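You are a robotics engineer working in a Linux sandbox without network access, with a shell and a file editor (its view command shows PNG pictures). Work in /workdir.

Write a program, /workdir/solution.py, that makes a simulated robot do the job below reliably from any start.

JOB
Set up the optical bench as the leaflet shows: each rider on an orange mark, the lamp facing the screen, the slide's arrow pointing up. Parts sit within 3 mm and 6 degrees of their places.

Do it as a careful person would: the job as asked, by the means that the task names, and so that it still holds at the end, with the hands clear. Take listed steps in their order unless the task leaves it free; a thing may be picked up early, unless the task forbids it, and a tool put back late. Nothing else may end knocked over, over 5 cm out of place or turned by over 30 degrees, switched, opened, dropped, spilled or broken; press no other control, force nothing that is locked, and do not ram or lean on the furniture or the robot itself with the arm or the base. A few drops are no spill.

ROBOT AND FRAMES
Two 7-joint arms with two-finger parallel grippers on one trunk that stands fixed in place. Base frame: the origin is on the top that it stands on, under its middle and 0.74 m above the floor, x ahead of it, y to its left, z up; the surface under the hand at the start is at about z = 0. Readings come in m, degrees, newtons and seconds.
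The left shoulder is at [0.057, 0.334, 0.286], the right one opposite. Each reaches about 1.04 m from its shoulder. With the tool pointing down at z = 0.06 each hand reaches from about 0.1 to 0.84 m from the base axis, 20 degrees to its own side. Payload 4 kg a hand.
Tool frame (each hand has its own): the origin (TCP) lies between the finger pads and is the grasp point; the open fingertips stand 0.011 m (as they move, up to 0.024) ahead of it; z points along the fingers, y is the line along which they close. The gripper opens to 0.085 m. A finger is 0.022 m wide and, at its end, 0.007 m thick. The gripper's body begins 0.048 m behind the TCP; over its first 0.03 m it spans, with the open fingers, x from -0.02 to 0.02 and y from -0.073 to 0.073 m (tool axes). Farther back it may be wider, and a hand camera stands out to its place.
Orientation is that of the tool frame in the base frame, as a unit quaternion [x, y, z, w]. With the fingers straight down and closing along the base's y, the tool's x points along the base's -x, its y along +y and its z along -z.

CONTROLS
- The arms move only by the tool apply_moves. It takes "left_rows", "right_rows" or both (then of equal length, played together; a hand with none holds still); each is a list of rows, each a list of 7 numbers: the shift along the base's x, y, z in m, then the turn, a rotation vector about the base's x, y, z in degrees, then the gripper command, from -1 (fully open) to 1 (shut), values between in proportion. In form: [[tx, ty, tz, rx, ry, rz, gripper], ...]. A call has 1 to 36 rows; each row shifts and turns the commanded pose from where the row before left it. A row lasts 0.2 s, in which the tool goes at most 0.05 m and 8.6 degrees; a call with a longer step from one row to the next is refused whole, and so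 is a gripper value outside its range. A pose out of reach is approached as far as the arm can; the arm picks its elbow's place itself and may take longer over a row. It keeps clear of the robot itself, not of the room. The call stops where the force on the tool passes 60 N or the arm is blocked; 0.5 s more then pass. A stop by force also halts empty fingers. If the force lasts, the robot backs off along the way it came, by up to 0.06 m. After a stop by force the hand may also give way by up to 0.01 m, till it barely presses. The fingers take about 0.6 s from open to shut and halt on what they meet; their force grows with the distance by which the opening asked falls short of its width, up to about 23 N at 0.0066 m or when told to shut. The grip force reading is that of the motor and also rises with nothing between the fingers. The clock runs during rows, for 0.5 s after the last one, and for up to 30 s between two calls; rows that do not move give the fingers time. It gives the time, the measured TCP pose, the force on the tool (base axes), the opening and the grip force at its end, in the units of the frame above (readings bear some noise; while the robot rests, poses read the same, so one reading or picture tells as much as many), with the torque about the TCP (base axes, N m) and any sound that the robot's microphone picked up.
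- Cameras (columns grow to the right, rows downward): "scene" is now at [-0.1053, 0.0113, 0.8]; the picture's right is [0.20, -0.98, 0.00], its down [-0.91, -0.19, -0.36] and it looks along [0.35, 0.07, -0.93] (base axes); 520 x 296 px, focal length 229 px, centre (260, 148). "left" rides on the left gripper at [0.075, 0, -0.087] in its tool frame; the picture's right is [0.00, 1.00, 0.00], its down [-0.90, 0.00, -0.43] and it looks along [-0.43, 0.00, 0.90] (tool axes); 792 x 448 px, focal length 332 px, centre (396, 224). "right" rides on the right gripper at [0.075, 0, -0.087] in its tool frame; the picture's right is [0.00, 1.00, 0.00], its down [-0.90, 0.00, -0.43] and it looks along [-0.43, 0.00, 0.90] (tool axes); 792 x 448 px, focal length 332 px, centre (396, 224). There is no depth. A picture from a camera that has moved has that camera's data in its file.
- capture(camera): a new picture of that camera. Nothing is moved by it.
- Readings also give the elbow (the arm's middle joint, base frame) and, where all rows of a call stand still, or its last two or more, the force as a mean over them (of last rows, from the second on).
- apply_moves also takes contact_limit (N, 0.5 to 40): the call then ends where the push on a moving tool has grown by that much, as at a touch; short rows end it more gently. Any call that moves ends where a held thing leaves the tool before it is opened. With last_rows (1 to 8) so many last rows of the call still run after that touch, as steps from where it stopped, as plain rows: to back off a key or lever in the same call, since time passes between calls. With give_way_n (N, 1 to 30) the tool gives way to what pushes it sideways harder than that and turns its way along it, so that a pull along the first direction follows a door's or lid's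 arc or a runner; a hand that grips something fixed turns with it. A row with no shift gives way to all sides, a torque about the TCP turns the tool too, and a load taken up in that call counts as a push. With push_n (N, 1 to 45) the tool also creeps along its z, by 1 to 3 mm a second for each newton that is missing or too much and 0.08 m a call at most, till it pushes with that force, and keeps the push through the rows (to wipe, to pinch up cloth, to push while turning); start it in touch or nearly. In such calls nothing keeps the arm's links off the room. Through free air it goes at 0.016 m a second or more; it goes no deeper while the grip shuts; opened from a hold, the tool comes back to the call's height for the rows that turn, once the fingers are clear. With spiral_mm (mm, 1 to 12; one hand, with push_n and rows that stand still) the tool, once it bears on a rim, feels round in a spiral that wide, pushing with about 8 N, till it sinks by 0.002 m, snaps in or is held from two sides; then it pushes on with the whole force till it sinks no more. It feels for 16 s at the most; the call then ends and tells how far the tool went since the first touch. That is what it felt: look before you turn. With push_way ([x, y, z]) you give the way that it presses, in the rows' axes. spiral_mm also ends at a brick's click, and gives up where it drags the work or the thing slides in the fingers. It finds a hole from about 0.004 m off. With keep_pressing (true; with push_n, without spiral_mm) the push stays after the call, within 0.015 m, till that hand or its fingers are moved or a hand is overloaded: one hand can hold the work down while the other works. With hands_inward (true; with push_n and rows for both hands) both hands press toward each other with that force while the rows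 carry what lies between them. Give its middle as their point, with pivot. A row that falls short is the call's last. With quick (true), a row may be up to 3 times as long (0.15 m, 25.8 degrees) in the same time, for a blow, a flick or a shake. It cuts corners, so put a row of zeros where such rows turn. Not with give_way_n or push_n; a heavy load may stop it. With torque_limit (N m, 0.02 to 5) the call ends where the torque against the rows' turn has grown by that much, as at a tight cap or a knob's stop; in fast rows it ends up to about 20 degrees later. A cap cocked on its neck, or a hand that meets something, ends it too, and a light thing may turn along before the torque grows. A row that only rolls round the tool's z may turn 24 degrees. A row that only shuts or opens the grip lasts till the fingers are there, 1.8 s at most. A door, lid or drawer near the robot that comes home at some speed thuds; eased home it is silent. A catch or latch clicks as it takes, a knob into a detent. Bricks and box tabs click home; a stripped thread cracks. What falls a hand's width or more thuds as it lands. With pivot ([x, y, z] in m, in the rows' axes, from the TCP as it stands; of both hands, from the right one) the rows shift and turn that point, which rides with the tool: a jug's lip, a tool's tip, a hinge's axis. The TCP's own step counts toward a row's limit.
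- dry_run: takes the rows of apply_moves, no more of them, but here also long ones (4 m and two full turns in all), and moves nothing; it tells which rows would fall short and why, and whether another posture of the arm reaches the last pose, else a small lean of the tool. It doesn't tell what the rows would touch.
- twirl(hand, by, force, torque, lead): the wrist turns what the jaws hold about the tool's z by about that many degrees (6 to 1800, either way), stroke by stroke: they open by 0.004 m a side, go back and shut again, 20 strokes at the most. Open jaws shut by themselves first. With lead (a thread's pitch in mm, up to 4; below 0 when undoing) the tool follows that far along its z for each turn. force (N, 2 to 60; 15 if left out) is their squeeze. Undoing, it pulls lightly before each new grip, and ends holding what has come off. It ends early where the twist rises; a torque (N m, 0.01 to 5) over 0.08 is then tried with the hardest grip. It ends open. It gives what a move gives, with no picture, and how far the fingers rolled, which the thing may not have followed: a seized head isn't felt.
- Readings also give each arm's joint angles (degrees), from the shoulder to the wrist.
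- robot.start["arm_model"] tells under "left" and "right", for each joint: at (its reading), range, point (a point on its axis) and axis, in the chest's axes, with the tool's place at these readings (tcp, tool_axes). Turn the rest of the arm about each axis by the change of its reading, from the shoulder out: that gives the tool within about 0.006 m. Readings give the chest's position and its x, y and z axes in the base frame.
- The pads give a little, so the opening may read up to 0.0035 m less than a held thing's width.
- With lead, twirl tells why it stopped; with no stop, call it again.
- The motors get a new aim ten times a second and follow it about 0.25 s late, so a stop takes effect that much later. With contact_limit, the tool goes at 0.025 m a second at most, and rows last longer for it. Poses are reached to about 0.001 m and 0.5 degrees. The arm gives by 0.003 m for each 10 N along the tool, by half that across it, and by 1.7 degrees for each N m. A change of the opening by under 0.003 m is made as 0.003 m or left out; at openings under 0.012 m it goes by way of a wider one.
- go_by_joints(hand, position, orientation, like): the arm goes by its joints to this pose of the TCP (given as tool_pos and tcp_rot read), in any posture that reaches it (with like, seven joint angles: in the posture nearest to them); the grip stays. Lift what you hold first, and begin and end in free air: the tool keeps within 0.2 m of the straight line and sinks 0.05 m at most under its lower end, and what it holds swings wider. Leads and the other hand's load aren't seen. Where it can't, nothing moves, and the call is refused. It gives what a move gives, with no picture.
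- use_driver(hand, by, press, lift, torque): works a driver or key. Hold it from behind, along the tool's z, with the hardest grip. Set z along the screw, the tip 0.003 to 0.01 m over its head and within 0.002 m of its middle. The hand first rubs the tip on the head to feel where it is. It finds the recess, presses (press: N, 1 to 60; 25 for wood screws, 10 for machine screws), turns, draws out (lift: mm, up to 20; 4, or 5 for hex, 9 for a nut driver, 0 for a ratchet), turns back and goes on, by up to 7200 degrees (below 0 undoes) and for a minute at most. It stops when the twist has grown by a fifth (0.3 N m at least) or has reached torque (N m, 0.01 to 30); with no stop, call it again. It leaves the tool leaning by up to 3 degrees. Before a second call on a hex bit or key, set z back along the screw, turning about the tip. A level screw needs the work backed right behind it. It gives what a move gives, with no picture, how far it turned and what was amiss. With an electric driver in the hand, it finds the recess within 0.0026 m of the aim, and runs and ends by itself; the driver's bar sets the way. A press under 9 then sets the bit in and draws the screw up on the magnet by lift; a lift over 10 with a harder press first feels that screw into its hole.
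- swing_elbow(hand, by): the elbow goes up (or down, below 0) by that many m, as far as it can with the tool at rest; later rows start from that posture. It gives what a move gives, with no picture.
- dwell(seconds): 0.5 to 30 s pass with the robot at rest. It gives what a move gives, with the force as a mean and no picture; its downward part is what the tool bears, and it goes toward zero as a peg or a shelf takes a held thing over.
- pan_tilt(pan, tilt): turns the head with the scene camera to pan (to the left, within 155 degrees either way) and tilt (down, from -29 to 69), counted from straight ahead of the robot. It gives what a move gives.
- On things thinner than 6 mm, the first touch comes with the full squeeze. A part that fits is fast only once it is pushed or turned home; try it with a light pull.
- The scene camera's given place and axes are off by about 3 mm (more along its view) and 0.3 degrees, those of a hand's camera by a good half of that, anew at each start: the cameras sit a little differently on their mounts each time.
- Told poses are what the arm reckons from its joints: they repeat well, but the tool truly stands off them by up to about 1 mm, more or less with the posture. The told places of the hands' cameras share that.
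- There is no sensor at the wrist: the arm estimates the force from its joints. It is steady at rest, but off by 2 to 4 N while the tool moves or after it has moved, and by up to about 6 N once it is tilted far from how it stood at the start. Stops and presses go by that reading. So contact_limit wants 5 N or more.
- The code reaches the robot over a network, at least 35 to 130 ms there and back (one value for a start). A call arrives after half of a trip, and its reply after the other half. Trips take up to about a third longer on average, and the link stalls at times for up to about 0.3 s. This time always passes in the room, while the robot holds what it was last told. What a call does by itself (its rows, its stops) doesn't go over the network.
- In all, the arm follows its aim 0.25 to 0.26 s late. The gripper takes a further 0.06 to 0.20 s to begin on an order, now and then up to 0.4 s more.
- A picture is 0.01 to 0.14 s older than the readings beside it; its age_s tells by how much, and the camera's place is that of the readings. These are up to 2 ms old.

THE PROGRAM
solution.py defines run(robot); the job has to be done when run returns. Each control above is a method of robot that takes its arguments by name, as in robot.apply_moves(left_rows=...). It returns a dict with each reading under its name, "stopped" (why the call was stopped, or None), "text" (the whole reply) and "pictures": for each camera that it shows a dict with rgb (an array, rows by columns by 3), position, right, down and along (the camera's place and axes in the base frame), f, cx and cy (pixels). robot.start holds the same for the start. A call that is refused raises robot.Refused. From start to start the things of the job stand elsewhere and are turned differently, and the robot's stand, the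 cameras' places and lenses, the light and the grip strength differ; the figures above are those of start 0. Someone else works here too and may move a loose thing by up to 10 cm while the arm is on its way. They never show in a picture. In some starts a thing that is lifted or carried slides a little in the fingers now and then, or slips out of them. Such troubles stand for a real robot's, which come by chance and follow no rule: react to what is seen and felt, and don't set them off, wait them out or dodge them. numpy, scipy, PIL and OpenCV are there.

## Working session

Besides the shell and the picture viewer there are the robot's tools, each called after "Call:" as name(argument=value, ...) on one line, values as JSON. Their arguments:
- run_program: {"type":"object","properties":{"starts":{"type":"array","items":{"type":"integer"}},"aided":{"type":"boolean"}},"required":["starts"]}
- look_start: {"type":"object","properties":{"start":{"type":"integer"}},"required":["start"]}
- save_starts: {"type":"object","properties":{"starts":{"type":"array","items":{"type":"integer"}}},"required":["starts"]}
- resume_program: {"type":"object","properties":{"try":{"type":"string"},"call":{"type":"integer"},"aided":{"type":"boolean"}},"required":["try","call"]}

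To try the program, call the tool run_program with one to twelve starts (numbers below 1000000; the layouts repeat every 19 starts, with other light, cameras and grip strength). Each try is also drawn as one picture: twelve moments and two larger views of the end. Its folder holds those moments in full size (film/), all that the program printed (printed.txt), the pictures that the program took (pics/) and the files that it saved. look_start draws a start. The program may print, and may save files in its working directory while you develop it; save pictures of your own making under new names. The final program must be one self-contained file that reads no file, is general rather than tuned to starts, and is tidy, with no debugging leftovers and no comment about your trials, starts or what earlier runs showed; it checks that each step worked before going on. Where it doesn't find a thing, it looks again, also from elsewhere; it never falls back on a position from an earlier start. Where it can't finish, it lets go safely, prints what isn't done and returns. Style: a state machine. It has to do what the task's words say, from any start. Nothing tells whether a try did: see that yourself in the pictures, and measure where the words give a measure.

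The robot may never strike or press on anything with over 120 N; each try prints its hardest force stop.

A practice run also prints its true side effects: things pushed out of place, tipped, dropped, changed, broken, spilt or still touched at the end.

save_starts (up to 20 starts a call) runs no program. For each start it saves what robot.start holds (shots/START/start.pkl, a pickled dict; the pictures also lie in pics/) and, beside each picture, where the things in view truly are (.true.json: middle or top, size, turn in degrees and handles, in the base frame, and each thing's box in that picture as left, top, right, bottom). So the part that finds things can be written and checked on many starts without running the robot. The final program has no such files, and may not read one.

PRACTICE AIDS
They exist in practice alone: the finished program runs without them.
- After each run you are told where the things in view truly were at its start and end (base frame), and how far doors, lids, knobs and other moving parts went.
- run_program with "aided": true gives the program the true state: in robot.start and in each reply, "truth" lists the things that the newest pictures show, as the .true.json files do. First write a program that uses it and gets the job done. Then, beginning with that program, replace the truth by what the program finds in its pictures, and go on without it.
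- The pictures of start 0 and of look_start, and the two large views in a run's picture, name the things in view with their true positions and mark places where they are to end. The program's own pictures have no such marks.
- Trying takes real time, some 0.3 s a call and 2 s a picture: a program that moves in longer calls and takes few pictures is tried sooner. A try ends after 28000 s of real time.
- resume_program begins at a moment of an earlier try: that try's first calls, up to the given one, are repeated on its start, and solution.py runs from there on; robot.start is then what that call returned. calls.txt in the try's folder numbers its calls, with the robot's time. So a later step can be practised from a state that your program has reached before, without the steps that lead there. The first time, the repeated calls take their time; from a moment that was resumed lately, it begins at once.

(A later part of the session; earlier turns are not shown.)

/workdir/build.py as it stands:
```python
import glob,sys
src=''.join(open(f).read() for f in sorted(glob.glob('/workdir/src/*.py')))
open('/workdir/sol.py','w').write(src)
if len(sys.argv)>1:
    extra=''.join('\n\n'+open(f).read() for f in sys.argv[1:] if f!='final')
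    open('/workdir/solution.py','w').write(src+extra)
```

```bash
cd /workdir && cat src/d_finding.py
```

```text
# ---------------------------------------------------------------- finding things

PLAN_STEP = 3 * MM
HOLE_FLOOR = 4 * MM
SUPPORTS = ("board", "rail")
CLUTTER = {Paint.ORANGE: 0.07, Paint.BLUE: 0.53}
ANY_TURNS = np.array([facing((0, 0, 0), way, (0.3, 0.5, 0.8))[:3, :3] @ spin(Z * angle * DEG)
                      for way in spread_directions(110) for angle in range(0, 360, 20)])
UPRIGHT_TURNS = spin(np.outer(np.arange(0, 360, 5) * DEG, Z))


def tally(views, points, paint, known, grown=1, least=1):
    votes = np.array([view.votes(points, paint, known, grown) for view in views])
    return votes.sum(0) / np.maximum(np.count_nonzero(votes, 0) + 0.5, least)


def plan_points(height):
    return lattice(*(np.arange(*WORK_AREA[:, k], PLAN_STEP) for k in (0, 1)), [height])[:, :, 0]


def sweep(views, known, probes, headings):
    """The upright pose at which the probes (paint, point in mm, weight) score best, and that score from 0 to 1."""
    plans = {(paint, height): tally(views, plan_points(height * MM), paint, known, 3).astype(np.float32)
             for paint, height in {(paint, point[2]) for paint, point, _ in probes}}
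    best = (-np.inf, None)
    for heading in headings:
        total = 0
        for paint, point, weight in probes:
            plan, shift = plans[paint, point[2]], spin(Z * heading * DEG) @ point * MM / PLAN_STEP
            total = total + weight * cv2.warpAffine(plan, np.array([[1, 0, -shift[1]], [0, 1, -shift[0]]]), plan.shape[::-1])
        total = cv2.GaussianBlur(total, (0, 0), 1)
        if total.max() > best[0]:
            cell = np.array(np.unravel_index(total.argmax(), total.shape))
            best = (total.max(), upright((*(WORK_AREA[0] + cell * PLAN_STEP), 0), heading))
    return best[1], best[0] / sum(abs(weight) for *_, weight in probes)


def on_table(body, shift_mm, turn_deg):
    return free_about_middle(body, (shift_mm, shift_mm, 0.7), (0.1, 0.1, turn_deg))


def drifts(views, point):
    return {view: freedom(pose(point), 1.0, 0.15) for view in views}


def find_leaflet(views):
    probes = [(Paint.MIXED, (z * 0.536, y, z), 1) for z in (8, 70, 140) for y in (-200, -100, 0, 100, 200)]
    probes += [(Paint.MIXED, (-6, y, 0), -1) for y in (-200, -100, 0, 100, 200)]
    probes += [(Paint.MIXED, (z * 0.536, y, z), -1.5) for z in (8, 70) for y in (-222, 222)]
    found, score = sweep(views, [], probes, range(-60, 61, 2))
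    return Body("leaflet", leaflet_shape(), found) if score > 0.3 else None


def find_marks(views, known, rail):
    """Where the four orange marks are along the rail."""
    along = np.arange(-190, 190, 0.5)
    strips = lattice(along, [-33, -31, -29, -27, 27, 29, 31, 33], [24])[:, :, 0] * MM
    profile = np.maximum(tally(views, carry(rail.pose, strips), Paint.ORANGE, known) + 0.5, 0).mean(1)
    marks = []
    for _ in range(4):
        near = np.abs(along - along[ndimage.uniform_filter1d(profile, 20).argmax()]) < 14
        if profile[near].max() < 0.3:
            return None
        marks.append(np.average(along[near], weights=profile[near]) * MM)
        profile[near] = 0
    return sorted(marks)


def find_rail(views, known):
    """The rail and its marks, or None."""
    probes = [(Paint.ORANGE, (x, y, 24), weight) for y in (-30, 30)
              for x, weight in ((-192, -0.4), (-170, 1), (-148, -0.4), (148, -0.4), (170, 1), (192, -0.4))]
    probes += [(Paint.RED, (-207, 0, 42), 1), (Paint.RED, (207, 0, 42), -0.5), (Paint.BLACK, (207, 0, 42), 0.5)]
    found, score = sweep(views, known, probes, np.arange(0, 360, 1.5))
    rail = Body("rail", rail_shape((-0.17, 0.17)), found)
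    for _ in range(2):
        Fit({rail: on_table(rail, 5, 2)}, views, known, drifts(views, rail.middle)).run((6, 4, 3, 2))
        marks = find_marks(views, known, rail)
        if score < 0.35 or marks is None:
            return None
        rail.shape = rail_shape(marks)
    return rail, marks


def find_boards(views, known):
    rim = [(100 * side, y) for side in (-1, 1) for y in (-100, 0, 100)] + [(x, 130 * side) for side in (-1, 1) for x in (-70, 0, 70)]
    probes = [(Paint.WOOD, (x * scale, y * scale, 22), weight) for x, y in rim for scale, weight in ((0.95, 1), (1.08, -0.7))]
    boards = []
    for _ in range(2):
        found, score = sweep(views, known + boards, probes, range(0, 180, 3))
        if score > 0.25:
            board = Body("board", board_shape(), found)
            Fit({board: on_table(board, 8, 3)}, views, known + boards, drifts(views, board.middle)).run()
            boards.append(board)
    return boards


def find_clutter(views, known):
    """Large coloured things that aren't part of the kit: cloth lies low, a stand's foot has a rod above it."""
    found = []
    for paint, height in CLUTTER.items():
        points = plan_points(0.015)
        patches, count = ndimage.label(ndimage.binary_opening(tally(views, points, paint, known) > 0.1, np.ones((11, 11))))
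        for k in range(1, count + 1):
            outline = points[patches == k][:, :2]
            outline = cv2.approxPolyDP(cv2.convexHull(np.float32(outline / MM)), 4, True)[:, 0]
            found.append(Body("clutter", Shape([prism(outline, 2, (0, height / MM), Paint.MIXED)], 8 * MM), np.eye(4)))
    return found


def find_walls(views, known):
    """Walls are taken to rise wherever the table top ends, ahead of the robot and to its right."""
    walls = []
    for heading, across in ((0, np.arange(-0.55, 0.6, 0.01)), (-90, np.arange(0.1, 0.55, 0.01))):
        frame, outward = turn(Z, heading), np.arange(0.45, 0.9, 0.005)
        votes = tally(views, carry(frame, lattice(outward, across, [0])[:, :, 0]), Paint.TABLE, known)
        edge = outward[np.cumsum(votes.sum(1)).argmax()]
        walls.append(Body("wall", Shape([box((edge / MM, 1200), (-1000, 1000), (0, 1200), Paint.MIXED)]), frame))
    return walls


def painted_spots(views, known, kind, around=None, reach=0.17):
    """Middles of the compact places where the views agree on the kind's paint, the fullest first."""
    step = 5 * MM
    low, high = WORK_AREA if around is None else np.clip([around[:2] - reach, around[:2] + reach], *WORK_AREA)
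    points = lattice(np.arange(low[0], high[0], step), np.arange(low[1], high[1], step), np.arange(0.003, 0.1, step))
    mass = np.maximum(tally(views, points, kind.paint, known, 3, 2.5) - 0.35, 0)
    heaps = ndimage.gaussian_filter(mass, 2, mode="constant")
    heaps -= 3 * ndimage.uniform_filter(heaps, (33, 33, 1), mode="nearest")
    points, heaps, mass = points[mass > 0], heaps[mass > 0], mass[mass > 0]
    while heaps.max(initial=0) > 0.004:
        spot = points[heaps.argmax()]
        done = length(points - spot) < 0.025
        for _ in range(3):
            near = length(points - spot) < kind.shape.radius + step
            spot = np.average(points[near], 0, mass[near])
        heaps[done | (length(points - spot) < kind.shape.radius + step)] = 0
        yield spot


def colour_match(body, guesses, views, known):
    """For each guess of the body's pose: the area (mm2 a view) that has the right paint, less that which hasn't."""
    directions, points, paints = body.shape.aspects
    total, count = np.zeros(len(guesses)), 0
    for view in views:
        placed = guesses if body.hand is None else view.tools[body.hand] @ guesses
        toward = np.einsum("kij,ki->kj", placed[:, :3, :3], view.camera[:3, 3] - carry(placed, [body.shape.middle])[:, 0])
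        aspect = (toward @ directions.T).argmax(1)
        world = carry(placed.astype(np.float32), points[aspect])
        count += view.inside(view.project(world[0, 0])[0])
        for paint in set(np.unique(paints[np.unique(aspect)])) - UNPAINTED:
            own = paints[aspect] == paint
            columns = own.any(0)
            total += np.sum(view.votes(world[:, columns], paint, known) * own[:, columns], 1) * 9
    return total / max(count, 1)


def floor_under(points, known, rim):
    """The height of the table, board or rail under each point, with the outlines widened by rim."""
    floor = np.zeros(points.shape[:-1])
    for body in (b for b in known if b.name in SUPPORTS):
        local = carry(inverse(body.pose), points)
        for high in (solid.corners.max(0) for solid in body.shape.solids[:2]):
            floor = np.maximum(floor, (np.abs(local[..., :2]) < high[:2] + rim).all(-1) * high[2])
    return floor


def unrest(shape, guesses, known):
    """How far each pose is from resting on the table, the rail, a board, or in a board's hole."""
    points = carry(guesses, shape.skin[::1 + len(shape.skin) // 200])
    floor = floor_under(points, known, -3 * MM)
    lowest = carry(guesses, shape.corners)[..., 2].min(1)
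    gap = np.abs(np.minimum((points[..., 2] - floor).min(1), lowest))
    in_hole = (Paint.METAL in shape.paints) & (guesses[:, 2, 2] > 0.94) & floor.any(1)
    return np.maximum(np.where(in_hole, np.minimum(gap, np.abs(lowest - HOLE_FLOOR)), gap) - 2.5 * MM, 0)


def nudged(shape, guesses, shift, degrees, random):
    """The poses, each shifted and turned about the shape's middle by chance amounts of these sizes."""
    axes = spin(random.normal(size=(len(guesses), 3)) * degrees * DEG) @ guesses[:, :3, :3]
    middles = carry(guesses, [shape.middle])[:, 0] + random.normal(size=(len(guesses), 3)) * shift
    return poses(middles - axes @ shape.middle, axes)


def climb(body, guesses, score, steps):
    """Improves the best guesses by trial and error, and returns the best one."""
    random = np.random.default_rng(0)
    guesses = guesses[np.argsort(-score(guesses))[:24]]
    for shift, degrees in steps:
        trials = np.concatenate([guesses, nudged(body.shape, np.tile(guesses, (288 // len(guesses), 1, 1)), shift, degrees, random)])
        scores = score(trials).reshape(-1, len(guesses))
        winners = scores.argmax(0) * len(guesses) + np.arange(len(guesses))
        guesses = trials[winners[np.argsort(-scores.max(0))[:max(2, len(guesses) * 2 // 3)]]]
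    return guesses[0]


@dataclass
class Sighting:
    body: Body
    support: float
    match: float
    doubt: np.ndarray
    unrest: float = 0

    @property
    def merit(self):
        return self.support + min(self.match, 2 * self.support) / 2 - min(self.unrest / MM, 12) / 30


def judge(body, result, views, known):
    """How well the views bear out a fitted body: by its edges and by its paints, each up to 1."""
    area = 9 * np.count_nonzero(body.shape.aspects[2]) / len(body.shape.aspects[2])
    match = colour_match(body, body.pose[None], views, known)[0] / area
    return Sighting(body, result.support(body), match, result.doubt(body))


def settle(body, views, known, shift_mm=5, turn_deg=6, reaches=(6, 4, 3, 2, 2)):
    body = body.at(body.pose, body.hand)
    result = Fit({body: free_about_middle(body, shift_mm, turn_deg)}, views, known, drifts(views[:-1], body.middle))
    return judge(body, result.run(reaches), views, known)


def about_middle(body, motion):
    return body.at(body.pose @ pose(body.shape.middle) @ motion @ pose(-body.shape.middle), body.hand)


def recognise(name, spot, views, known):
    """The likeliest pose of a part of this kind whose paint is seen at the spot."""
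    kind = KINDS[name]
    body, shape = Body(name, kind.shape, np.eye(4)), kind.shape
    views = [v for v in views if v.inside(v.project(spot)[0], 10) and v.cast(v.robot, v.project([spot])[0])[3][0] < 0]
    views = sorted(views, key=lambda v: -length(v.camera[:3, 3] - spot))[-4:]
    if len(views) < 2:
        return Sighting(body, 0, 0, np.ones(6))
    heart = shape.aspects[1][shape.aspects[2] == kind.paint].mean(0)

    def score(guesses):
        return colour_match(body, guesses, views, known) - np.minimum(unrest(shape, guesses, known) / MM, 15) * 25

    standing = climb(body, poses(spot - UPRIGHT_TURNS @ heart, UPRIGHT_TURNS), score,
                     [(size * MM, np.array([0, 0, size])) for size in (6, 5, 3, 2, 1.5)])
    lying = climb(body, poses(spot - ANY_TURNS @ heart, ANY_TURNS), score,
                  [(size * MM, size * 2) for size in (5, 4, 3, 2, 1.5, 1)])
    standing = [settle(about_middle(body.at(standing), motion), views, known, 5, (1, 1, 6))
                for motion in [np.eye(4), *kind.lookalikes] if motion[2, 2] > 0.99]
    lying = [settle(about_middle(body.at(lying), motion), views, known) for motion in [np.eye(4), *kind.lookalikes]]
    for sighting in standing + lying:
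        sighting.unrest = unrest(shape, sighting.body.pose[None], known)[0]
    standing, lying = (max(group, key=lambda s: s.merit) for group in (standing, lying))
    return standing if standing.merit > lying.merit - 0.05 else lying


def find_parts(name, count, views, known, around=None):
    found = []
    for spot in itertools.islice(painted_spots(views, known, KINDS[name], around), count + 3):
        sighting = recognise(name, spot, views, known + [s.body for s in found])
        if sighting.merit > 0.55:
            found.append(sighting)
        if sum(s.merit > 0.85 for s in found) >= count:
            break
    return sorted(found, key=lambda s: -s.merit)[:count]
```

```bash
cd /workdir && cat src/e_planning.py; cat t17.py
```

```text
# ---------------------------------------------------------------- planning

TRAVEL_FLOOR = 0.105
TRAVEL_MARGIN = 0.025
BACK_OFF = 0.045
DOWNWARD = turn(Y, 180)
REST = {hand: pose((0.33, 0.36 * SIDE[hand], 0.33)) @ DOWNWARD for hand in HANDS}


def clearance(points, obstacles, radius=0.0, floor=0.0):
    """The least distance of each row of points, or of balls round them, from the obstacles and a level floor."""
    least = points[..., 2].min(-1) - floor
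    flat = points.reshape(-1, 3)
    middle, half = (flat.max(0) + flat.min(0)) / 2, (flat.max(0) - flat.min(0)) / 2
    for body in obstacles:
        local, axes = carry(inverse(body.pose), middle), np.abs(body.pose[:3, :3])
        if np.max(np.maximum(body.shape.low - local, local - body.shape.high) - half @ axes) < 0.03 + radius:
            least = np.minimum(least, body.distance(points, 0.03 + radius).min(-1))
    return least - radius


def arm_clearance(hand, joints, obstacles):
    elbows, wrists, tools = arm_at(hand, joints)
    limbs = [(shoulder(hand), elbows, (0.6, 0.8)), (elbows, wrists, (0, 0.2, 0.4, 0.6, 0.8)),
             (wrists, tools[:, :3, 3], (0, 0.18, 0.36))]
    balls = np.stack([start + (end - start) * share for start, end, shares in limbs for share in shares], 1)
    return clearance(balls, obstacles, LIMB_RADIUS)


def best_postures(hand, tools, obstacles, joints_now):
    """One easy posture that serves for all of these tool poses: its joint angles at each, and its cost."""
    joints = np.array([postures(hand, tool) for tool in tools])
    room = joint_room(joints).min(0)
    usable = (room[:, [0, 1, 2, 4, 5, 6]].min(1) > 9) & (room[:, 3] > 2.5)
    usable &= np.abs(np.diff(joints, axis=0)).max((0, 2), initial=0) < 45
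    costs = np.tile(SWIVELS, 4) ** 2 * 0.5 + np.sum(ramp(room, 25, 5) ** 2, 1) * 0.6
    costs += length(joints[0] - joints_now) / 350
    for k in sorted(np.nonzero(usable)[0], key=lambda k: costs[k])[:8]:
        if arm_clearance(hand, joints[:, k], obstacles).min() > 0.015:
            return joints[:, k], costs[k]
    return None, np.inf


def lean(tool):
    """How far the fingers point away from straight down, in degrees."""
    return np.arccos(np.clip(-tool[2, 2], -1, 1)) / DEG


def lean_cost(tool):
    return (lean(tool) / 60) ** 2


def backed(tool, distance):
    return tool @ pose((0, 0, -distance))


def bite(shape, tool, width):
    """How deep the part's faces lie within the outline of both pads."""
    points = carry(inverse(tool), np.vstack([shape.edge_points[0], shape.skin]))
    across, behind = np.abs(points[:, 0]), finger_advance(width) - points[:, 2]
    depth = np.minimum.reduce([11 * MM - across, behind, 37 * MM - behind, (behind - across + 8.5 * MM) * 0.7])
    return min(np.max(depth[np.abs(points[:, 1] * side - width / 2) < 0.7 * MM], initial=0) for side in (-1, 1))


@dataclass(eq=False)
class Grasp:
    """The tool's pose in a part's frame, the part's width there, and a cost."""
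    tool: np.ndarray
    width: float
    cost: float


@lru_cache(maxsize=None)
def grasps(name):
    kind, found = KINDS[name], []
    for point, axis, width, cost in kind.pinches:
        frame, width = facing(np.array(point) * MM, np.cross(axis, X if abs(axis[0]) < 0.5 else Y), axis), width * MM
        for angle, roll in itertools.product(range(0, 360, 15), (0, 180)):
            for depth in (12 * MM, 6 * MM):
                tool = frame @ turn(Y, angle) @ turn(Z, roll) @ pose((0, 0, depth - finger_advance(width)))
                opened = carry(tool, hand_points(min(width + 8 * MM, OPEN)))
                if kind.shape.distance(opened).min() > 1.5 * MM:
                    found.append(Grasp(tool, width, cost + 0.2 * (depth < 10 * MM)))
    return found


@dataclass(eq=False)
class Visit:
    """How one hand comes to a part and leaves it: open by way of hover and above, shut by way of raised."""
    hand: str
    tool: np.ndarray
    width: float
    opening: float
    hover: np.ndarray
    above: np.ndarray
    raised: np.ndarray
    joints: np.ndarray = None
    cost: float = 0.0

    def poses(self):
        return [self.above, self.hover, self.tool, self.raised]


def open_hand_room(tool, width, part, obstacles, margin):
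    """The widest useful opening at which the hand reaches the tool pose, and how near it passes other things."""
    path = np.array([backed(tool, distance) for distance in (0, 0.008, 0.018, 0.03, BACK_OFF)])
    for gap in (10 * MM, 6.5 * MM, 4 * MM):
        opening = min(width + 2 * gap, OPEN)
        points = carry(path, hand_points(opening))
        least = clearance(points, obstacles, floor=-1).min()
        if least > margin + (gap > 5 * MM) * MM and part.distance(points).min() > 1.5 * MM:
            return opening, least, gap
    return None, 0, 0


def plan_visit(hand, part, tool, width, obstacles, joints_now, margin):
    """A Visit to the part with the tool at this pose, or None if something is in the way or out of reach."""
    shut, hover = hand_points(width), backed(tool, BACK_OFF)
    low = min(carry(part.pose, part.shape.corners)[:, 2].min(), carry(tool, shut)[:, 2].min())
    rise = max(TRAVEL_FLOOR - low, KINDS[part.name].depth + 0.035)
    above = shifted(hover, Z * max(TRAVEL_FLOOR - carry(hover, shut)[:, 2].min(), 0.03))
    visit = Visit(hand, tool, width, OPEN, hover, above, shifted(tool, Z * rise))
    if not (joint_room(postures(hand, tool)).min(1) > 2.5).any() or carry(tool, shut)[:, 2].min() < 0:
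        return None
    things = [body for body in obstacles if body.name not in SUPPORTS]
    supports = [body for body in obstacles if body.name in SUPPORTS]
    visit.opening, least, gap = open_hand_room(tool, width, part, things, margin)
    if visit.opening is None:
        return None
    opened, lifts = hand_points(visit.opening), np.arange(0, rise, 0.012)
    upward = np.array([between(hover, above, share) for share in (0.25, 0.5, 0.75, 1)])
    touching = np.vstack([carry(tool, shut), carry(tool, opened), carry(backed(tool, 0.015), opened), carry(hover, opened)])
    least = min(least, clearance(carry(tool, shut) + lifts[:, None, None] * Z, things, floor=-1).min(),
                clearance(carry(upward, opened), obstacles + [part]).min())
    if least < margin or clearance(touching, supports) < 0.2 * MM:
        return None
    if clearance(carry(part.pose, part.shape.skin) + lifts[3:, None, None] * Z, things).min() < 0:
        return None
    if min(clearance(carry(visit.raised, shut), things), clearance(carry(above, opened), things)) < 3 * margin:
        return None
    visit.joints, cost = best_postures(hand, visit.poses(), obstacles, joints_now)
    visit.cost = cost + 1.5 * ramp(least, 0.014, 0) ** 2 + (10 * MM - gap) * 80
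    return None if visit.joints is None else visit


def clear_of_floor(tool, width, obstacles):
    """The tool pose, raised as far as it takes for the fingers to stay above what the part lies on."""
    tips = [hand_points(opening) for opening in (width, min(width + 8 * MM, OPEN))]
    tips = carry(tool, np.vstack([points[points[:, 2] > -0.01] for points in tips]))
    return shifted(tool, Z * max(0, np.max(floor_under(tips, obstacles, 0) - tips[:, 2]) + 1.0 * MM))


def takings(parts, obstacles):
    """The part, tool pose, width and cost of each grasp that bites well enough on the parts as they lie."""
    for part in parts:
        for grasp in grasps(part.name):
            tool = part.pose @ grasp.tool
            if lean(tool) < 92:
                tool = clear_of_floor(tool, grasp.width, obstacles)
                depth = bite(part.shape, inverse(part.pose) @ tool, grasp.width)
                if depth > 1.3 * MM:
                    yield part, tool, grasp.width, grasp.cost + lean_cost(tool) + 3 * ramp(depth, 6 * MM, 1 * MM)


def cheapest(options, extra):
    """From (least cost, option) pairs, the result of extra(option) whose cost in all is lowest."""
    best, lowest = None, np.inf
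    for cost, option in sorted(options, key=lambda pair: pair[0]):
        if cost > lowest - 0.35:
            break
        result = extra(option)
        if result is not None and cost + result[0] < lowest:
            best, lowest = result[1], cost + result[0]
    return best, lowest


class Planner:
    """Plans for one step of the job, among the things as they are known now."""

    def __init__(self, things, goal, joints):
        self.things, self.goal, self.joints = things, goal, joints

    def obstacles(self, hand, without=None):
        resting = rest_posture(OTHER[hand])
        other = arm_bodies(OTHER[hand], resting, REST[OTHER[hand]]) + [Body("hand", hand_at(OPEN), REST[OTHER[hand]])]
        return [body for body in self.things if body is not without] + TRUNK + other

    def placings(self, held):
        """The ways to name the held part's pose that serve alike, each with the tool pose that seats it."""
        for twin in KINDS[held.name].relabellings():
            tool = self.goal @ inverse(held.pose @ twin)
            if lean(tool) < 97:
                yield held.at(held.pose @ twin, held.hand), tool

    def placing(self, held, width, margin, joints=None, without=None):
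        """The cost, the held part and the Visit of the best way to seat it, or None."""
        joints, obstacles = self.joints[held.hand] if joints is None else joints, self.obstacles(held.hand, without)
        ways = [(body, plan_visit(held.hand, body.at(self.goal), tool, width, obstacles, joints, margin))
                for body, tool in self.placings(held)]
        ways = [(visit.cost + lean_cost(visit.tool), body, visit) for body, visit in ways if visit]
        return min(ways, key=lambda way: way[0], default=None)

    def picking(self, parts, margin, shunned):
        """The part to take and the Visit to it; straight to its seat if that can be, else by way of the other hand."""
        def visit(hand, part, tool, width):
            found = plan_visit(hand, part, tool, width, self.obstacles(hand, part), self.joints[hand], margin)
            return found, part.at(inverse(tool) @ part.pose, hand)

        def direct(option):
            found, held = visit(*option[:4])
            seating = found and self.placing(held, found.width, margin, found.joints[-1], option[1])
            return (found.cost + seating[0] - option[4], (option[1], found)) if seating else None

        def passed_on(option):
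            found, held = visit(*option[:4])
            meeting = found and self.hand_over(held, found.width, margin, option[1])
            return (found.cost, (option[1], found)) if meeting else None

        options = []
        for part, tool, width, cost in takings(parts, self.things):
            cost += 2 * sum(angle_between(tool, other) < 25 and length(tool[:3, 3] - other[:3, 3]) < 0.02 for other in shunned)
            seating = min((lean_cost(t) for _, t in self.placings(part.at(inverse(tool) @ part.pose))), default=np.inf)
            options += [(cost, (hand, part, tool, width, seating)) for hand in HANDS]
        best, cost = cheapest([(cost + o[4], o) for cost, o in options if cost + o[4] < 12], direct)
        if cost > 8:
            other, other_cost = cheapest(options, passed_on)
            best = other if other_cost + 4 < cost else best
        return best

    def hand_over(self, held, width, margin, without=None):
        """The giver's tool pose and joint angles, and the taker's Visit, for a grip that lets the taker seat the part."""
        taker, own = OTHER[held.hand], []
        for opening, back in itertools.product((width, min(width + 0.014, OPEN)), (0, 0.02, BACK_OFF)):
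            own.append(Body("hand", hand_at(opening), pose((0, 0, -back * (opening > width)))))

        def meeting(grasp):
            tool = held.pose @ grasp.tool
            opening, least, _ = open_hand_room(tool, grasp.width, held, own, margin + 1.5 * MM)
            taken = held.at(inverse(grasp.tool), taker)
            seating = opening and self.placing(taken, grasp.width, margin, None, without)
            found = seating and self.meeting_place(held, width, tool, grasp.width, opening, without)
            return (found[0] + seating[2].cost + ramp(least, 0.012, 0), found[1]) if found else None

        options = [(grasp.cost + lean_cost(tool), grasp) for grasp in grasps(held.name)
                   for _, tool in self.placings(held.at(inverse(grasp.tool)))]
        return cheapest(options, meeting)[0]

    def meeting_place(self, held, width, relative, taken_width, opening, without):
        giver, taker = held.hand, OTHER[held.hand]
        things = [body for body in self.things if body is not without] + TRUNK
        pair = facing(held.middle, relative[:3, 2] - Z, relative[:3, 2] + Z + 0.01 * X)
        level = facing((0, 0, 0), Y * SIDE[giver], -Z)

        def arms(place):
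            given = place @ inverse(pair)
            tool = given @ relative
            visit = Visit(taker, tool, taken_width, opening, backed(tool, BACK_OFF), backed(tool, 2 * BACK_OFF), tool)
            own, own_cost = best_postures(giver, [given, backed(given, 0.07)], things, self.joints[giver])
            if own is None:
                return None
            arm = arm_bodies(giver, own[0], given)
            visit.joints, cost = best_postures(taker, visit.poses(), things + arm, self.joints[taker])
            points = [carry(given, hand_points(width)), carry(visit.above, hand_points(opening)), carry(tool, hand_points(opening))]
            if visit.joints is None or clearance(np.vstack(points), things, floor=TRAVEL_FLOOR) < TRAVEL_MARGIN:
                return None
            return own_cost + cost, (own_cost + cost, (given, own[0], visit))

        places = [(abs(pitch) / 60 + abs(yaw) / 60 + abs(y) * 3 + z + 1, pose((x, y, z)) @ turn(Z, yaw) @ turn(Y, pitch) @ level)
                  for x, y, z in itertools.product((0.28, 0.36), (0, -0.12, 0.12), (0.22, 0.32))
                  for pitch in range(-120, 121, 30) for yaw in (0, -30, 30)]
        return cheapest(places, arms)[0]


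@lru_cache(maxsize=None)
def rest_posture(hand):
    return best_postures(hand, [REST[hand]], [], np.array([0, 20, 0, 90, 0, 70, 140]))[0][0]


def viewpoints(hand, target, mount, obstacles, joints_now, distances, heights):
    """Tool poses from which the hand's camera looks at the target: (cost, direction from the target, pose, joints)."""
    found, points = [], hand_points(OPEN)[::3]
    for bearing, height in itertools.product(range(0, 360, 20), heights):
        way, choices = spin(Z * bearing * DEG) @ spin(-Y * height * DEG) @ X, []
        for distance, roll in itertools.product(distances, (1, -1)):
            tool = facing(target + way * distance, -way, Z * roll) @ turn(X, -7) @ inverse(mount)
            if (joint_room(postures(hand, tool)).min(1) > 2.5).any():
                if clearance(carry(tool, points), obstacles, floor=TRAVEL_FLOOR - TRAVEL_MARGIN) > TRAVEL_MARGIN:
                    joints, cost = best_postures(hand, [tool], obstacles, joints_now)
                    choices += [] if joints is None else [(cost + 6 * (distance - distances[0]), way, tool, joints[0])]
        found += sorted(choices, key=lambda choice: choice[0])[:1]
    return sorted(found, key=lambda choice: choice[0])


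def plan_route(hand, joints, tool, goal_joints, load, obstacles, barred):
    """Postures, the last being the goal, between which the arm can swing its joints straight; or None.

    load: points of the hand and what it holds, in the tool frame. barred: how many legs to pass over first.
    """
    offset = tool[:3, 3] - arm_at(hand, joints)[2][0, :3, 3]

    def room(rows, offsets):
        tools = arm_at(hand, rows)[2]
        tools[:, :3, 3] += offsets
        least = clearance(carry(tools, load), obstacles, floor=TRAVEL_FLOOR - TRAVEL_MARGIN)
        return np.minimum(least, arm_clearance(hand, rows, obstacles)), tools[:, :3, 3]

    @lru_cache(maxsize=None)
    def free(first, second):
        shares = np.linspace(0, 1, 3 + int(np.abs(stops[second] - stops[first]).max() / 2.5))[:, None]
        least, places = room(stops[first] + (stops[second] - stops[first]) * shares, (1 - shares) * offset * (first == 0))
        needed = np.full(len(least), TRAVEL_MARGIN)
        for end in [0] * (first == 0) + [-1] * (second == 1):
            needed = np.minimum(needed, least[end] - 2 * MM + 0.15 * length(places - places[end]))
        chord = unit(places[-1] - places[0])
        straying = length(np.cross(places - places[0], chord)).max()
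        return (least >= needed).all() and straying < 0.16 and places[:, 2].min() > places[[0, -1], 2].min() - 0.035

    stops, random = [joints, goal_joints, rest_posture(hand)], np.random.default_rng(barred)
    if not barred and free(0, 1):
        return [goal_joints]
    for share, rise, scatter in itertools.product((0, 0.25, 0.5, 0.75, 1), (0.04, 0.1, 0.18), (0, 0.06, 0.12)):
        blend = joints + (goal_joints - joints) * share
        choices = postures(hand, shifted(arm_at(hand, blend)[2][0], Z * rise + random.normal(size=3) * (scatter, scatter, 0)))
        choices = choices[joint_room(choices).min(1) > 6]
        if len(choices):
            stop = choices[length(choices - blend).argmin()]
            stops += [stop] if room(stop, 0)[0][0] > TRAVEL_MARGIN else []
    spans = length(np.array(stops)[:, None] - np.array(stops)) + 15 + barred * 20 * random.random((len(stops),) * 2)
    spans[0, 1] = np.inf
    while True:
        spent, before = csgraph.dijkstra(np.where(np.isinf(spans), 0, spans), indices=0, return_predecessors=True)
        if np.isinf(spent[1]):
            return None
        path = [1]
        while path[0] != 0:
            path.insert(0, before[path[0]])
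        blocked = next((leg for leg in zip(path, path[1:]) if not free(*leg)), None)
        if blocked is None:
            return [stops[k] for k in path[1:]]
        spans[blocked] = np.inf
from t13 import *
import sys
def world(s):
    known=fixed(s); f=f'pics/walls{s}.pkl'
    try: W=pickle.load(open(f,'rb'))
    except Exception:
        vs,truth=sviews(s); W=[(b.name,b.shape.solids,b.pose) for b in find_walls(vs,known)]; pickle.dump(W,open(f,'wb'))
    known+=[Body(n,Shape(so),p) for n,so,p in W]
    for b in known:
        if b.name in('rail','board'): b.pose=upright((*b.pose[:2,3],0),np.degrees(np.arctan2(b.pose[1,0],b.pose[0,0])))
    parts=[Body(n,KINDS[n].shape,p) for n,p in pickle.load(open(f'pics/parts{s}.pkl','rb'))]
    for b in parts:
        if b.name=='rider': b.pose[2,3]=0.022
    return known,parts
STEPS=[('rider',k,28) for k in range(4)]+[(n,k,78) for k,n in enumerate(('lamp','frame','lens','clip'))]+[('slide',1,98),('screen',3,92)]
if __name__=='__main__':
 for s in map(int,sys.argv[1:]):
    known,parts=world(s); rail=known[1]; t0=time.time(); out=[]
    J={h:rest_posture(h) for h in HANDS}; seated=[]
    for n,k,z in STEPS:
        goal=rail.pose@pose(((-0.17,-0.095,0.02,0.17)[k],0,z*MM)); cand=[p for p in parts if p.name==n]
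        if not cand: continue
        pl=Planner(known+parts+seated,goal,J); t=time.time(); r=pl.picking(cand,3*MM,[])
        if r is None: out.append(f'{n}:NONE'); p=cand[0]
        else:
            p,v=r; held=p.at(inverse(v.tool)@p.pose,v.hand); se=pl.placing(held,v.width,3*MM,v.joints[-1],p)
            ob=pl.obstacles(v.hand); load=hand_points(v.opening)[::3]
            r1=plan_route(v.hand,J[v.hand],REST[v.hand],v.joints[0],load,ob,0)
            r2=se and plan_route(v.hand,v.joints[-1],v.raised,se[2].joints[-1],np.vstack([load,carry(held.pose,p.shape.skin[::3])]),pl.obstacles(v.hand,p),0)
            out.append('%s:%s w%.0f %.0f>%s r%s%s'%(n[:3],v.hand[0],v.width/MM,lean(v.tool),'%.0f'%lean(se[2].tool) if se else 'HO',r1 and len(r1),r2 and len(r2))+(' T%.0f'%(time.time()-t) if time.time()-t>5 else ''))
        parts.remove(p); seated.append(p.at(goal))
    print(s,'%.0fs'%(time.time()-t0),'%.2f %.2f'%(known[-2].shape.low[0],known[-1].shape.low[0]),' | '.join(out),flush=True)
```

```bash
cd /workdir; cat sv.py dv.py t13.py t12.py t10.py; cat solution.py | head -60
```

```text
from dv import *
import glob,time
def survey(s):
    f=glob.glob(f'/workdir/runs/00[67]_start{s}/survey.pkl')[0]
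    return pickle.load(open(f,'rb'))
def sview(p,r,h):
    tools={k:toolpose(r,k) for k in HANDS}
    robot=[Body('hand',hand_at(r[k+'_width']),np.eye(4),k) for k in HANDS]+arm_bodies(OTHER[h],r[OTHER[h]+'_joint angles'],tools[OTHER[h]])+TRUNK
    v=View(p,campose(p),tools,robot); v.hand=h; v.rgb=p['rgb']; return v
def sviews(s):
    S=survey(s); vs=[sview(p,r,c) for c,p,r,t in S[:6]]
    for h in HANDS:
        tc=np.median([v.table_colour() for v in vs if v.hand==h],0)
        for v in vs:
            if v.hand==h: v.balance(tc)
    truth=[]
    for c,p,r,T in S:
        for t in T:
            if not any(u['name']==t['name'] and length(np.array(u['centre'])-t['centre'])<0.02 for u in truth): truth.append(t)
    return vs,truth
def wire(v,bodies,img=None,col=(0,255,255)):
    im=np.clip(v.colour,0,255).astype(np.uint8) if img is None else img
    px=lattice(np.arange(v.size[1]),np.arange(v.size[0]))[...,::-1].reshape(-1,2)
    d,p,n,w=v.cast(bodies,px); lab=(w*20+p).reshape(v.size[::-1])
    e=(lab!=np.roll(lab,1,0))|(lab!=np.roll(lab,1,1)); im=im.copy(); im[e]=col; return im
import pickle,json,numpy as np,cv2
from sol import *
from PIL import Image
np.set_printoptions(precision=2,suppress=True,linewidth=170)
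def toolpose(r,h): return pose(r[h+'_tool_pos'],Rotation.from_quat(r[h+'_tcp_rot']).as_matrix())
def campose(p): return pose(p['position'],Rotation.from_matrix(np.array([p['right'],p['down'],p['along']]).T).as_matrix())
def mkview(p,r,hand=None,bal=None):
    tools={h:toolpose(r,h) for h in('left','right')}
    if hand is None: hand=min(tools,key=lambda h:length(tools[h][:3,3]-p['position']))
    v=View(p,campose(p),hand,tools,{h:r[h+'_width'] for h in tools},np.ones(3) if bal is None else bal); v.rgb=p['rgb']; return v
_a=np.radians(25.46)
MOUNT=pose((0.075,0,-0.087),np.array([[0,1,0],[-np.cos(_a),0,-np.sin(_a)],[-np.sin(_a),0,np.cos(_a)]]).T)
DOWN=turn(Y,180)
def load(f,bal=None,other=None,w=0.085,wo=0.085):
    d=pickle.load(open(f+'.pkl','rb')); p=d['pic']; C=campose(p)
    tools={'own':C@inverse(MOUNT),'other':pose((0,0,9)) if other is None else other}
    v=View(p,C,'own',tools,{'own':w,'other':wo},np.ones(3) if bal is None else bal); v.rgb=p['rgb']; v.truth=d['truth']; return v
def overlay(view,traces,size=400,box=None,pad=12,dots=True):
    ts=[t for t in traces if t.view is view]
    px=np.vstack([t.project()[1] for t in ts]) if ts else np.array([[0,0],view.size])
    if box is None:
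        c=(px.min(0)+px.max(0))/2; h=(px.max(0)-px.min(0)).max()/2+pad; box=(c[0]-h,c[1]-h,2*h)
    s=size/box[2]
    M=np.array([[s,0,-box[0]*s],[0,s,-box[1]*s]])
    img=np.clip(255*(np.clip(view.colour,0,255)/255.)**0.65,0,255).astype(np.uint8)
    im=cv2.warpAffine(img,M,(size,size),flags=cv2.INTER_CUBIC)
    if dots:
      for t in ts:
        ok=t.agrees
        for p,o in zip(t.project()[1],ok):
            q=(M@np.r_[p,1])*16
            cv2.circle(im,(int(q[0]),int(q[1])),18,(0,255,255) if o else (255,0,255),-1,cv2.LINE_AA,4)
    return im[::-1,::-1]
def sheet(ims,cols,out='pics/a.png'):
    h=max(i.shape[0] for i in ims);w=max(i.shape[1] for i in ims)
    W=np.zeros((h*((len(ims)+cols-1)//cols),w*cols,3),np.uint8)
    for k,i in enumerate(ims): W[(k//cols)*h:(k//cols)*h+i.shape[0],(k%cols)*w:(k%cols)*w+i.shape[1]]=i
    Image.fromarray(W).save(out)
def show(T): return 'p=%s r=%s'%(np.round(T[:3,3]/MM,1),np.round(Rotation.from_matrix(T[:3,:3]).as_euler('xyz',degrees=True),1))
def edge_report(res,body,minn=6):
    """least squares shift of each model plane (mm), with the poses held"""
    sh=body.shape; A=[];b=[];w=[]
    for t in res.traces:
        if t.body is not body: continue
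        miss,world,pulls=t.misses(); pl=t.view.placed(body); g=pulls@pl[:3,:3]
        for m,p,gg,wt in zip(miss,t.points,g,t.weight):
            if wt<0.1: continue
            row=np.zeros(len(sh.planes))
            for k,s in enumerate(sh.solids):
                d=s.planes[:,:3]@p+s.planes[:,3]
                on=np.nonzero(abs(d)<1e-6)[0]
                if len(on)==2 and d.max()<1e-6:
                    N=s.planes[on,:3]; row[np.nonzero(sh.owner==k)[0][on]]=gg@np.linalg.pinv(N)*MM; break
            A.append(row);b.append(-m);w.append(wt/(1+m*m/2))
    A=np.array(A);b=np.array(b);w=np.array(w)
    x=np.linalg.solve(A.T@(A*w[:,None])+np.eye(A.shape[1])*0.5,A.T@(b*w))
    n=(abs(A)>0.5).sum(0)
    for k,s in enumerate(sh.solids):
        o=[]
        for i in np.nonzero(sh.owner==k)[0]:
            pl=sh.planes[i]
            if abs(pl[:3]).max()>0.9999 and n[i]>=minn:
                a=abs(pl[:3]).argmax(); sg=np.sign(pl[a]); o.append((a,'%s %.1f>%.1f'%('xyz'[a],-pl[3]*sg/MM,(-pl[3]/MM+x[i])*sg)))
        ii=[i for i in np.nonzero(sh.owner==k)[0] if abs(sh.planes[i][:3]).max()<0.9999 and n[i]>=2]
        if o and (len(sh.solids)<20 or s.paint!=Paint.GREEN or k%6==0): print('  ',s.paint.name,'; '.join(t for _,t in sorted(o)),'| oblique %.2f'%np.mean(x[ii]) if ii else '')
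def rect(view,T,ax,level,ur,vr,s=8,gam=0.6):
    """ortho picture of the plane `ax`=level of the frame T (mm), with ticks"""
    a,b=[i for i in range(3) if i!=ax]
    U,V=np.meshgrid(np.arange(ur[0],ur[1],1/s),np.arange(vr[1],vr[0],-1/s))
    P=np.zeros(U.shape+(3,));P[...,a]=U;P[...,b]=V;P[...,ax]=level
    px=view.project(carry(T,P*MM))[0].astype(np.float32)
    im=cv2.remap(np.clip(255*(np.clip(view.colour,0,255)/255.)**gam,0,255).astype(np.uint8),px,None,cv2.INTER_CUBIC)
    for u in range(int(ur[0]),int(ur[1])+1):
        x=int(round((u-ur[0])*s))
        if u%5==0:
            for v in range(int(vr[0]),int(vr[1])+1):
                if v%5==0: cv2.circle(im,(x,int(round((vr[1]-v)*s))),1,(0,255,255) if u%10 or v%10 else (255,0,255),-1)
        if u%10==0: cv2.putText(im,str(u),(x-8,12),0,0.4,(255,255,0))
    for v in range(int(vr[0]),int(vr[1])+1):
        if v%10==0: cv2.putText(im,str(v),(0,int((vr[1]-v)*s)+4),0,0.4,(255,255,0))
    return im
from t10 import *
import sys
def cviews(s):
    vs,truth=sviews(s)
    for h in HANDS:
        own=[v for v in vs if v.hand==h]; M=camera_mount(own,h,MOUNT)
        for v in own: v.camera=v.camera@inverse(MOUNT)@M
    return vs,truth
def fixed(s): return [Body(n,Shape(so,5*MM),p) for n,so,p in pickle.load(open(f'pics/fix{s}.pkl','rb'))]
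if __name__=='__main__':
 for s in map(int,sys.argv[1:]):
    vs,truth=cviews(s); known=fixed(s); t0=time.time(); out=[]; parts=[]
    for name,n in (('lamp',1),('frame',1),('lens',1),('clip',1),('screen',1),('rider',4),('slide',1)):
        F=find_parts(name,n,vs,known); known+=[f.body for f in F]; parts+=[f.body for f in F]
        if len(F)<n: out.append(f'{name} MISSING')
        for f in F:
            b=f.body; t=min([t for t in truth if t['name'].endswith(name)],key=lambda t:length(b.middle[:2]-t['centre'][:2]))
            e=(b.middle-t['centre'])/MM; tilt=np.degrees(np.arccos(b.pose[2,2])); dy=(np.degrees(np.arctan2(b.pose[1,0],b.pose[0,0]))-t['yaw']+(90 if name in('slide','screen') else 0)+90)%180-90
            if length(e)>4.5 or abs(tilt-t['tilt'])>3 or (abs(dy)>3 and t['tilt']<30) or f.merit<0.85: out.append('%s e%s tilt %.0f/%d dyaw %.0f s%.2f m%.2f'%(name,e.round(),tilt,t['tilt'],dy,f.support,f.match))
    print(s,'%.0fs'%(time.time()-t0),'; '.join(out))
    pickle.dump([(b.name,b.pose) for b in parts],open(f'pics/parts{s}.pkl','wb'))
from t10 import *
import sys
def cmp(b,truth,key):
    t=min([t for t in truth if t['name'].endswith(key)],key=lambda t:length(b.middle[:2]-t['centre'][:2]))
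    return (b.middle-t['centre'])/MM,(np.degrees(np.arctan2(b.pose[1,0],b.pose[0,0]))-t['yaw']+180)%360-180
for s in map(int,sys.argv[1:]):
    vs,truth=sviews(s); t0=time.time()
    L=find_leaflet(vs); C=find_clutter(vs,[L]); R,marks=find_rail(vs,[L]+C); B=find_boards(vs,[L,R]+C)
    print(s,'%.1fs'%(time.time()-t0),'leaf',*cmp(L,truth,'leaflet'),'rail %s %.1f'%cmp(R,truth,'rail'),np.array(marks)/MM,'boards',*['%s %.0f'%(cmp(b,truth,'board')[0][:2],(cmp(b,truth,'board')[1]+90)%180-90) for b in B],'clutter',*[np.r_[c.shape.low[:2],c.shape.high] for c in C])
    pickle.dump([(b.name,b.shape.solids,b.pose) for b in [L,R]+B+C],open(f'pics/fix{s}.pkl','wb'))
from sv import *
SH=dict(lamp=lamp_shape(),frame=frame_shape(),lens=lens_shape(),clip=clip_shape(),slide=slide_shape(),screen=screen_shape(),rider=rider_shape(),board=board_shape(),rail=rail_shape((-0.17,0.17)),leaflet=leaflet_shape())
def tbodies(truth):
    out=[]
    for t in truth:
        n=t['name'].split()[-1]; c=t['centre']
        if n in('lamp','frame','lens','clip'):
            if abs(c[2]-0.028-SH[n].middle[2])<0.0015 and t['tilt']<2: out.append(Body(n,SH[n],upright(c,t['yaw'])@pose(-SH[n].middle)))
        elif n in('slide','screen'): out.append(Body(n,SH[n],upright(c[:2]+[0.022],t['yaw']+90)))
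        elif n=='rider': out.append(Body(n,SH[n],upright(c[:2]+[0.022],t['yaw'])))
        elif n in('board','rail'): out.append(Body(n,SH[n],upright(c[:2]+[0],t['yaw'])))
        elif n=='leaflet': out.append(Body(n,SH[n],upright(c[:2]+[0],t['yaw']+90)@pose((-0.0965,0,0))))
    return out
if __name__=='__main__':
  D={}
  for s in range(19):
    vs,truth=sviews(s); B=tbodies(truth)
    for v in vs:
        px=lattice(np.arange(0,448,2),np.arange(0,792,2))[...,::-1]
        d,p,n,w=v.cast(B+v.robot,px.reshape(-1,2)); lab=(w*20+p).reshape(px.shape[:2])
        core=(ndimage.minimum_filter(lab,3)==ndimage.maximum_filter(lab,3)).ravel()
        col=cv2.GaussianBlur(v.colour,(0,0),0.7)[::2,::2].reshape(-1,3); P=v.on_level(px.reshape(-1,2),0)
        for k,b in enumerate(B):
            for q in set(p[(w==k)]):
                c=col[(w==k)&(p==q)&core]; D.setdefault(b.name+' '+Paint(q).name,[]).append(c[::max(1,len(c)//100)])
        c=col[(w<0)&core&in_work_area(P)]; D.setdefault('table',[]).append(c[::300])
  for k,c in D.items():
    c=np.vstack(c)+6
    if len(c)>20: print('%-16s'%k,len(c),'warm',np.percentile(np.log(c[:,0]/c[:,1]),[2,10,50,90,98]),'cold',np.percentile(np.log(c[:,2]/c[:,1]),[2,10,50,90,98]),'max',np.percentile(c.max(1),[2,10,50,90,98]).round())
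import sys; sys.path.insert(0,'/workdir')
from lib0 import *
np.set_printoptions(precision=2,suppress=True,linewidth=170)
def run(robot):
    x=X(robot); log=open('log.txt','w')
    def P(*a): print(*a,file=log)
    def step(h,d,w=(0,0,0),n=1,**kw):
        p0,R0=x.pose(h); t0=x.last['clock']; d=np.array(d)*1e-3; w=np.array(w,float)
        x.last=robot.apply_moves(**{h+'_rows':[[*map(float,d/n),*map(float,w/n),x.g[h]]]*n},**kw)
        p1,R1=x.pose(h)
        P(d*1e3,w,n,kw,'err',(p1-p0-d)*1e3,Rot.from_matrix(R1@R0.T).as_rotvec(degrees=True)-w,'F',x.last[h+'_force'],'t %.1f'%(x.last['clock']-t0),x.last['stopped'])
    h='right'
    x.go(h,[0.33,-0.1,0.22],DOWN)
    for d in ([0,0,0],[0,0,0],[0.3,0,0],[0.3,0,0],[0,0.5,0],[0,-0.5,0],[1,0,0],[-1,0,0],[0,3,0],[0,-3,0],[0,0,-3],[0,0,-3],[0,0,-10],[0,0,-10],[0,0,26]): step(h,d)
    for w in ([0.3,0,0],[0,0.5,0],[0,0,1],[0,0,-1]): step(h,[0,0,0],w)
    for k in range(2):
        step(h,[0,0,-30],n=6); step(h,[0,0,30],n=6)
    for k in range(2):
        step(h,[0,0,-30],n=6,contact_limit=5); step(h,[0,0,30],n=6,contact_limit=3)
    step(h,[0,0,-10],n=5,contact_limit=5);step(h,[0,0,-5],n=5,contact_limit=5);step(h,[0,0,15],n=3)
    step(h,[60,0,0],n=2);step(h,[0,0,0],n=3);step(h,[-60,0,0],n=12);step(h,[0,0,0],n=3)
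    x.last=robot.dwell(seconds=1);P(x.last['text'])
    # closeness of the hands
    x.go('left',[0.34,0.12,0.36],DOWN)
    RL=Rx(-45)@DOWN; RR=Rx(45)@DOWN@Rz(90)
    x.goj('left',[0.34,0.03,0.30],RL); x.goj('right',[0.34,-0.12,0.42],RR)
    x.grip('left',0.6); x.grip('right',0.0)
    x.go('right',[0.34,-0.08,0.33]);P(x.last['text'])
    for k in range(6):
        step('right',[0,15,-6],n=2,contact_limit=8); P(x.pose('right')[0], x.last['text'][:200].split('clock')[0])
    x.snap('right','r');x.snap('left','l')
```

```bash
cd /workdir && sed -i 's/path.insert(0, before\[path\[0\]\])/path.insert(0, int(before[path[0]]))/' src/e_planning.py && python build.py && time python t17.py 0 1
```

```text
0 22s 0.70 0.89 rid:r w22 30>30 r12 | rid:l w22 15>15 r12 | rid:l w22 15>15 r12 | rid:l w22 31>30 r12 | lam:r w40 0>0 r11 | fra:r w60 15>15 r11 | len:l w56 28>47 r4None | cli:r w16 15>15 r11 | sli:l w3 0>0 r12 | scr:l w3 2>0 r12
1 59s 0.90 0.90 rid:l w22 0>0 r12 | rid:l w22 0>0 r11 | rid:r w22 30>30 r12 | rid:l w22 15>15 r11 | lam:l w40 17>HO r1None T43 | fra:r w60 0>0 r12 | lens:NONE | cli:r w16 15>15 r12 | sli:l w3 0>0 r12 | scr:l w3 0>0 r13
real	1m23.022s
user	2m8.369s
sys	0m0.345s
```

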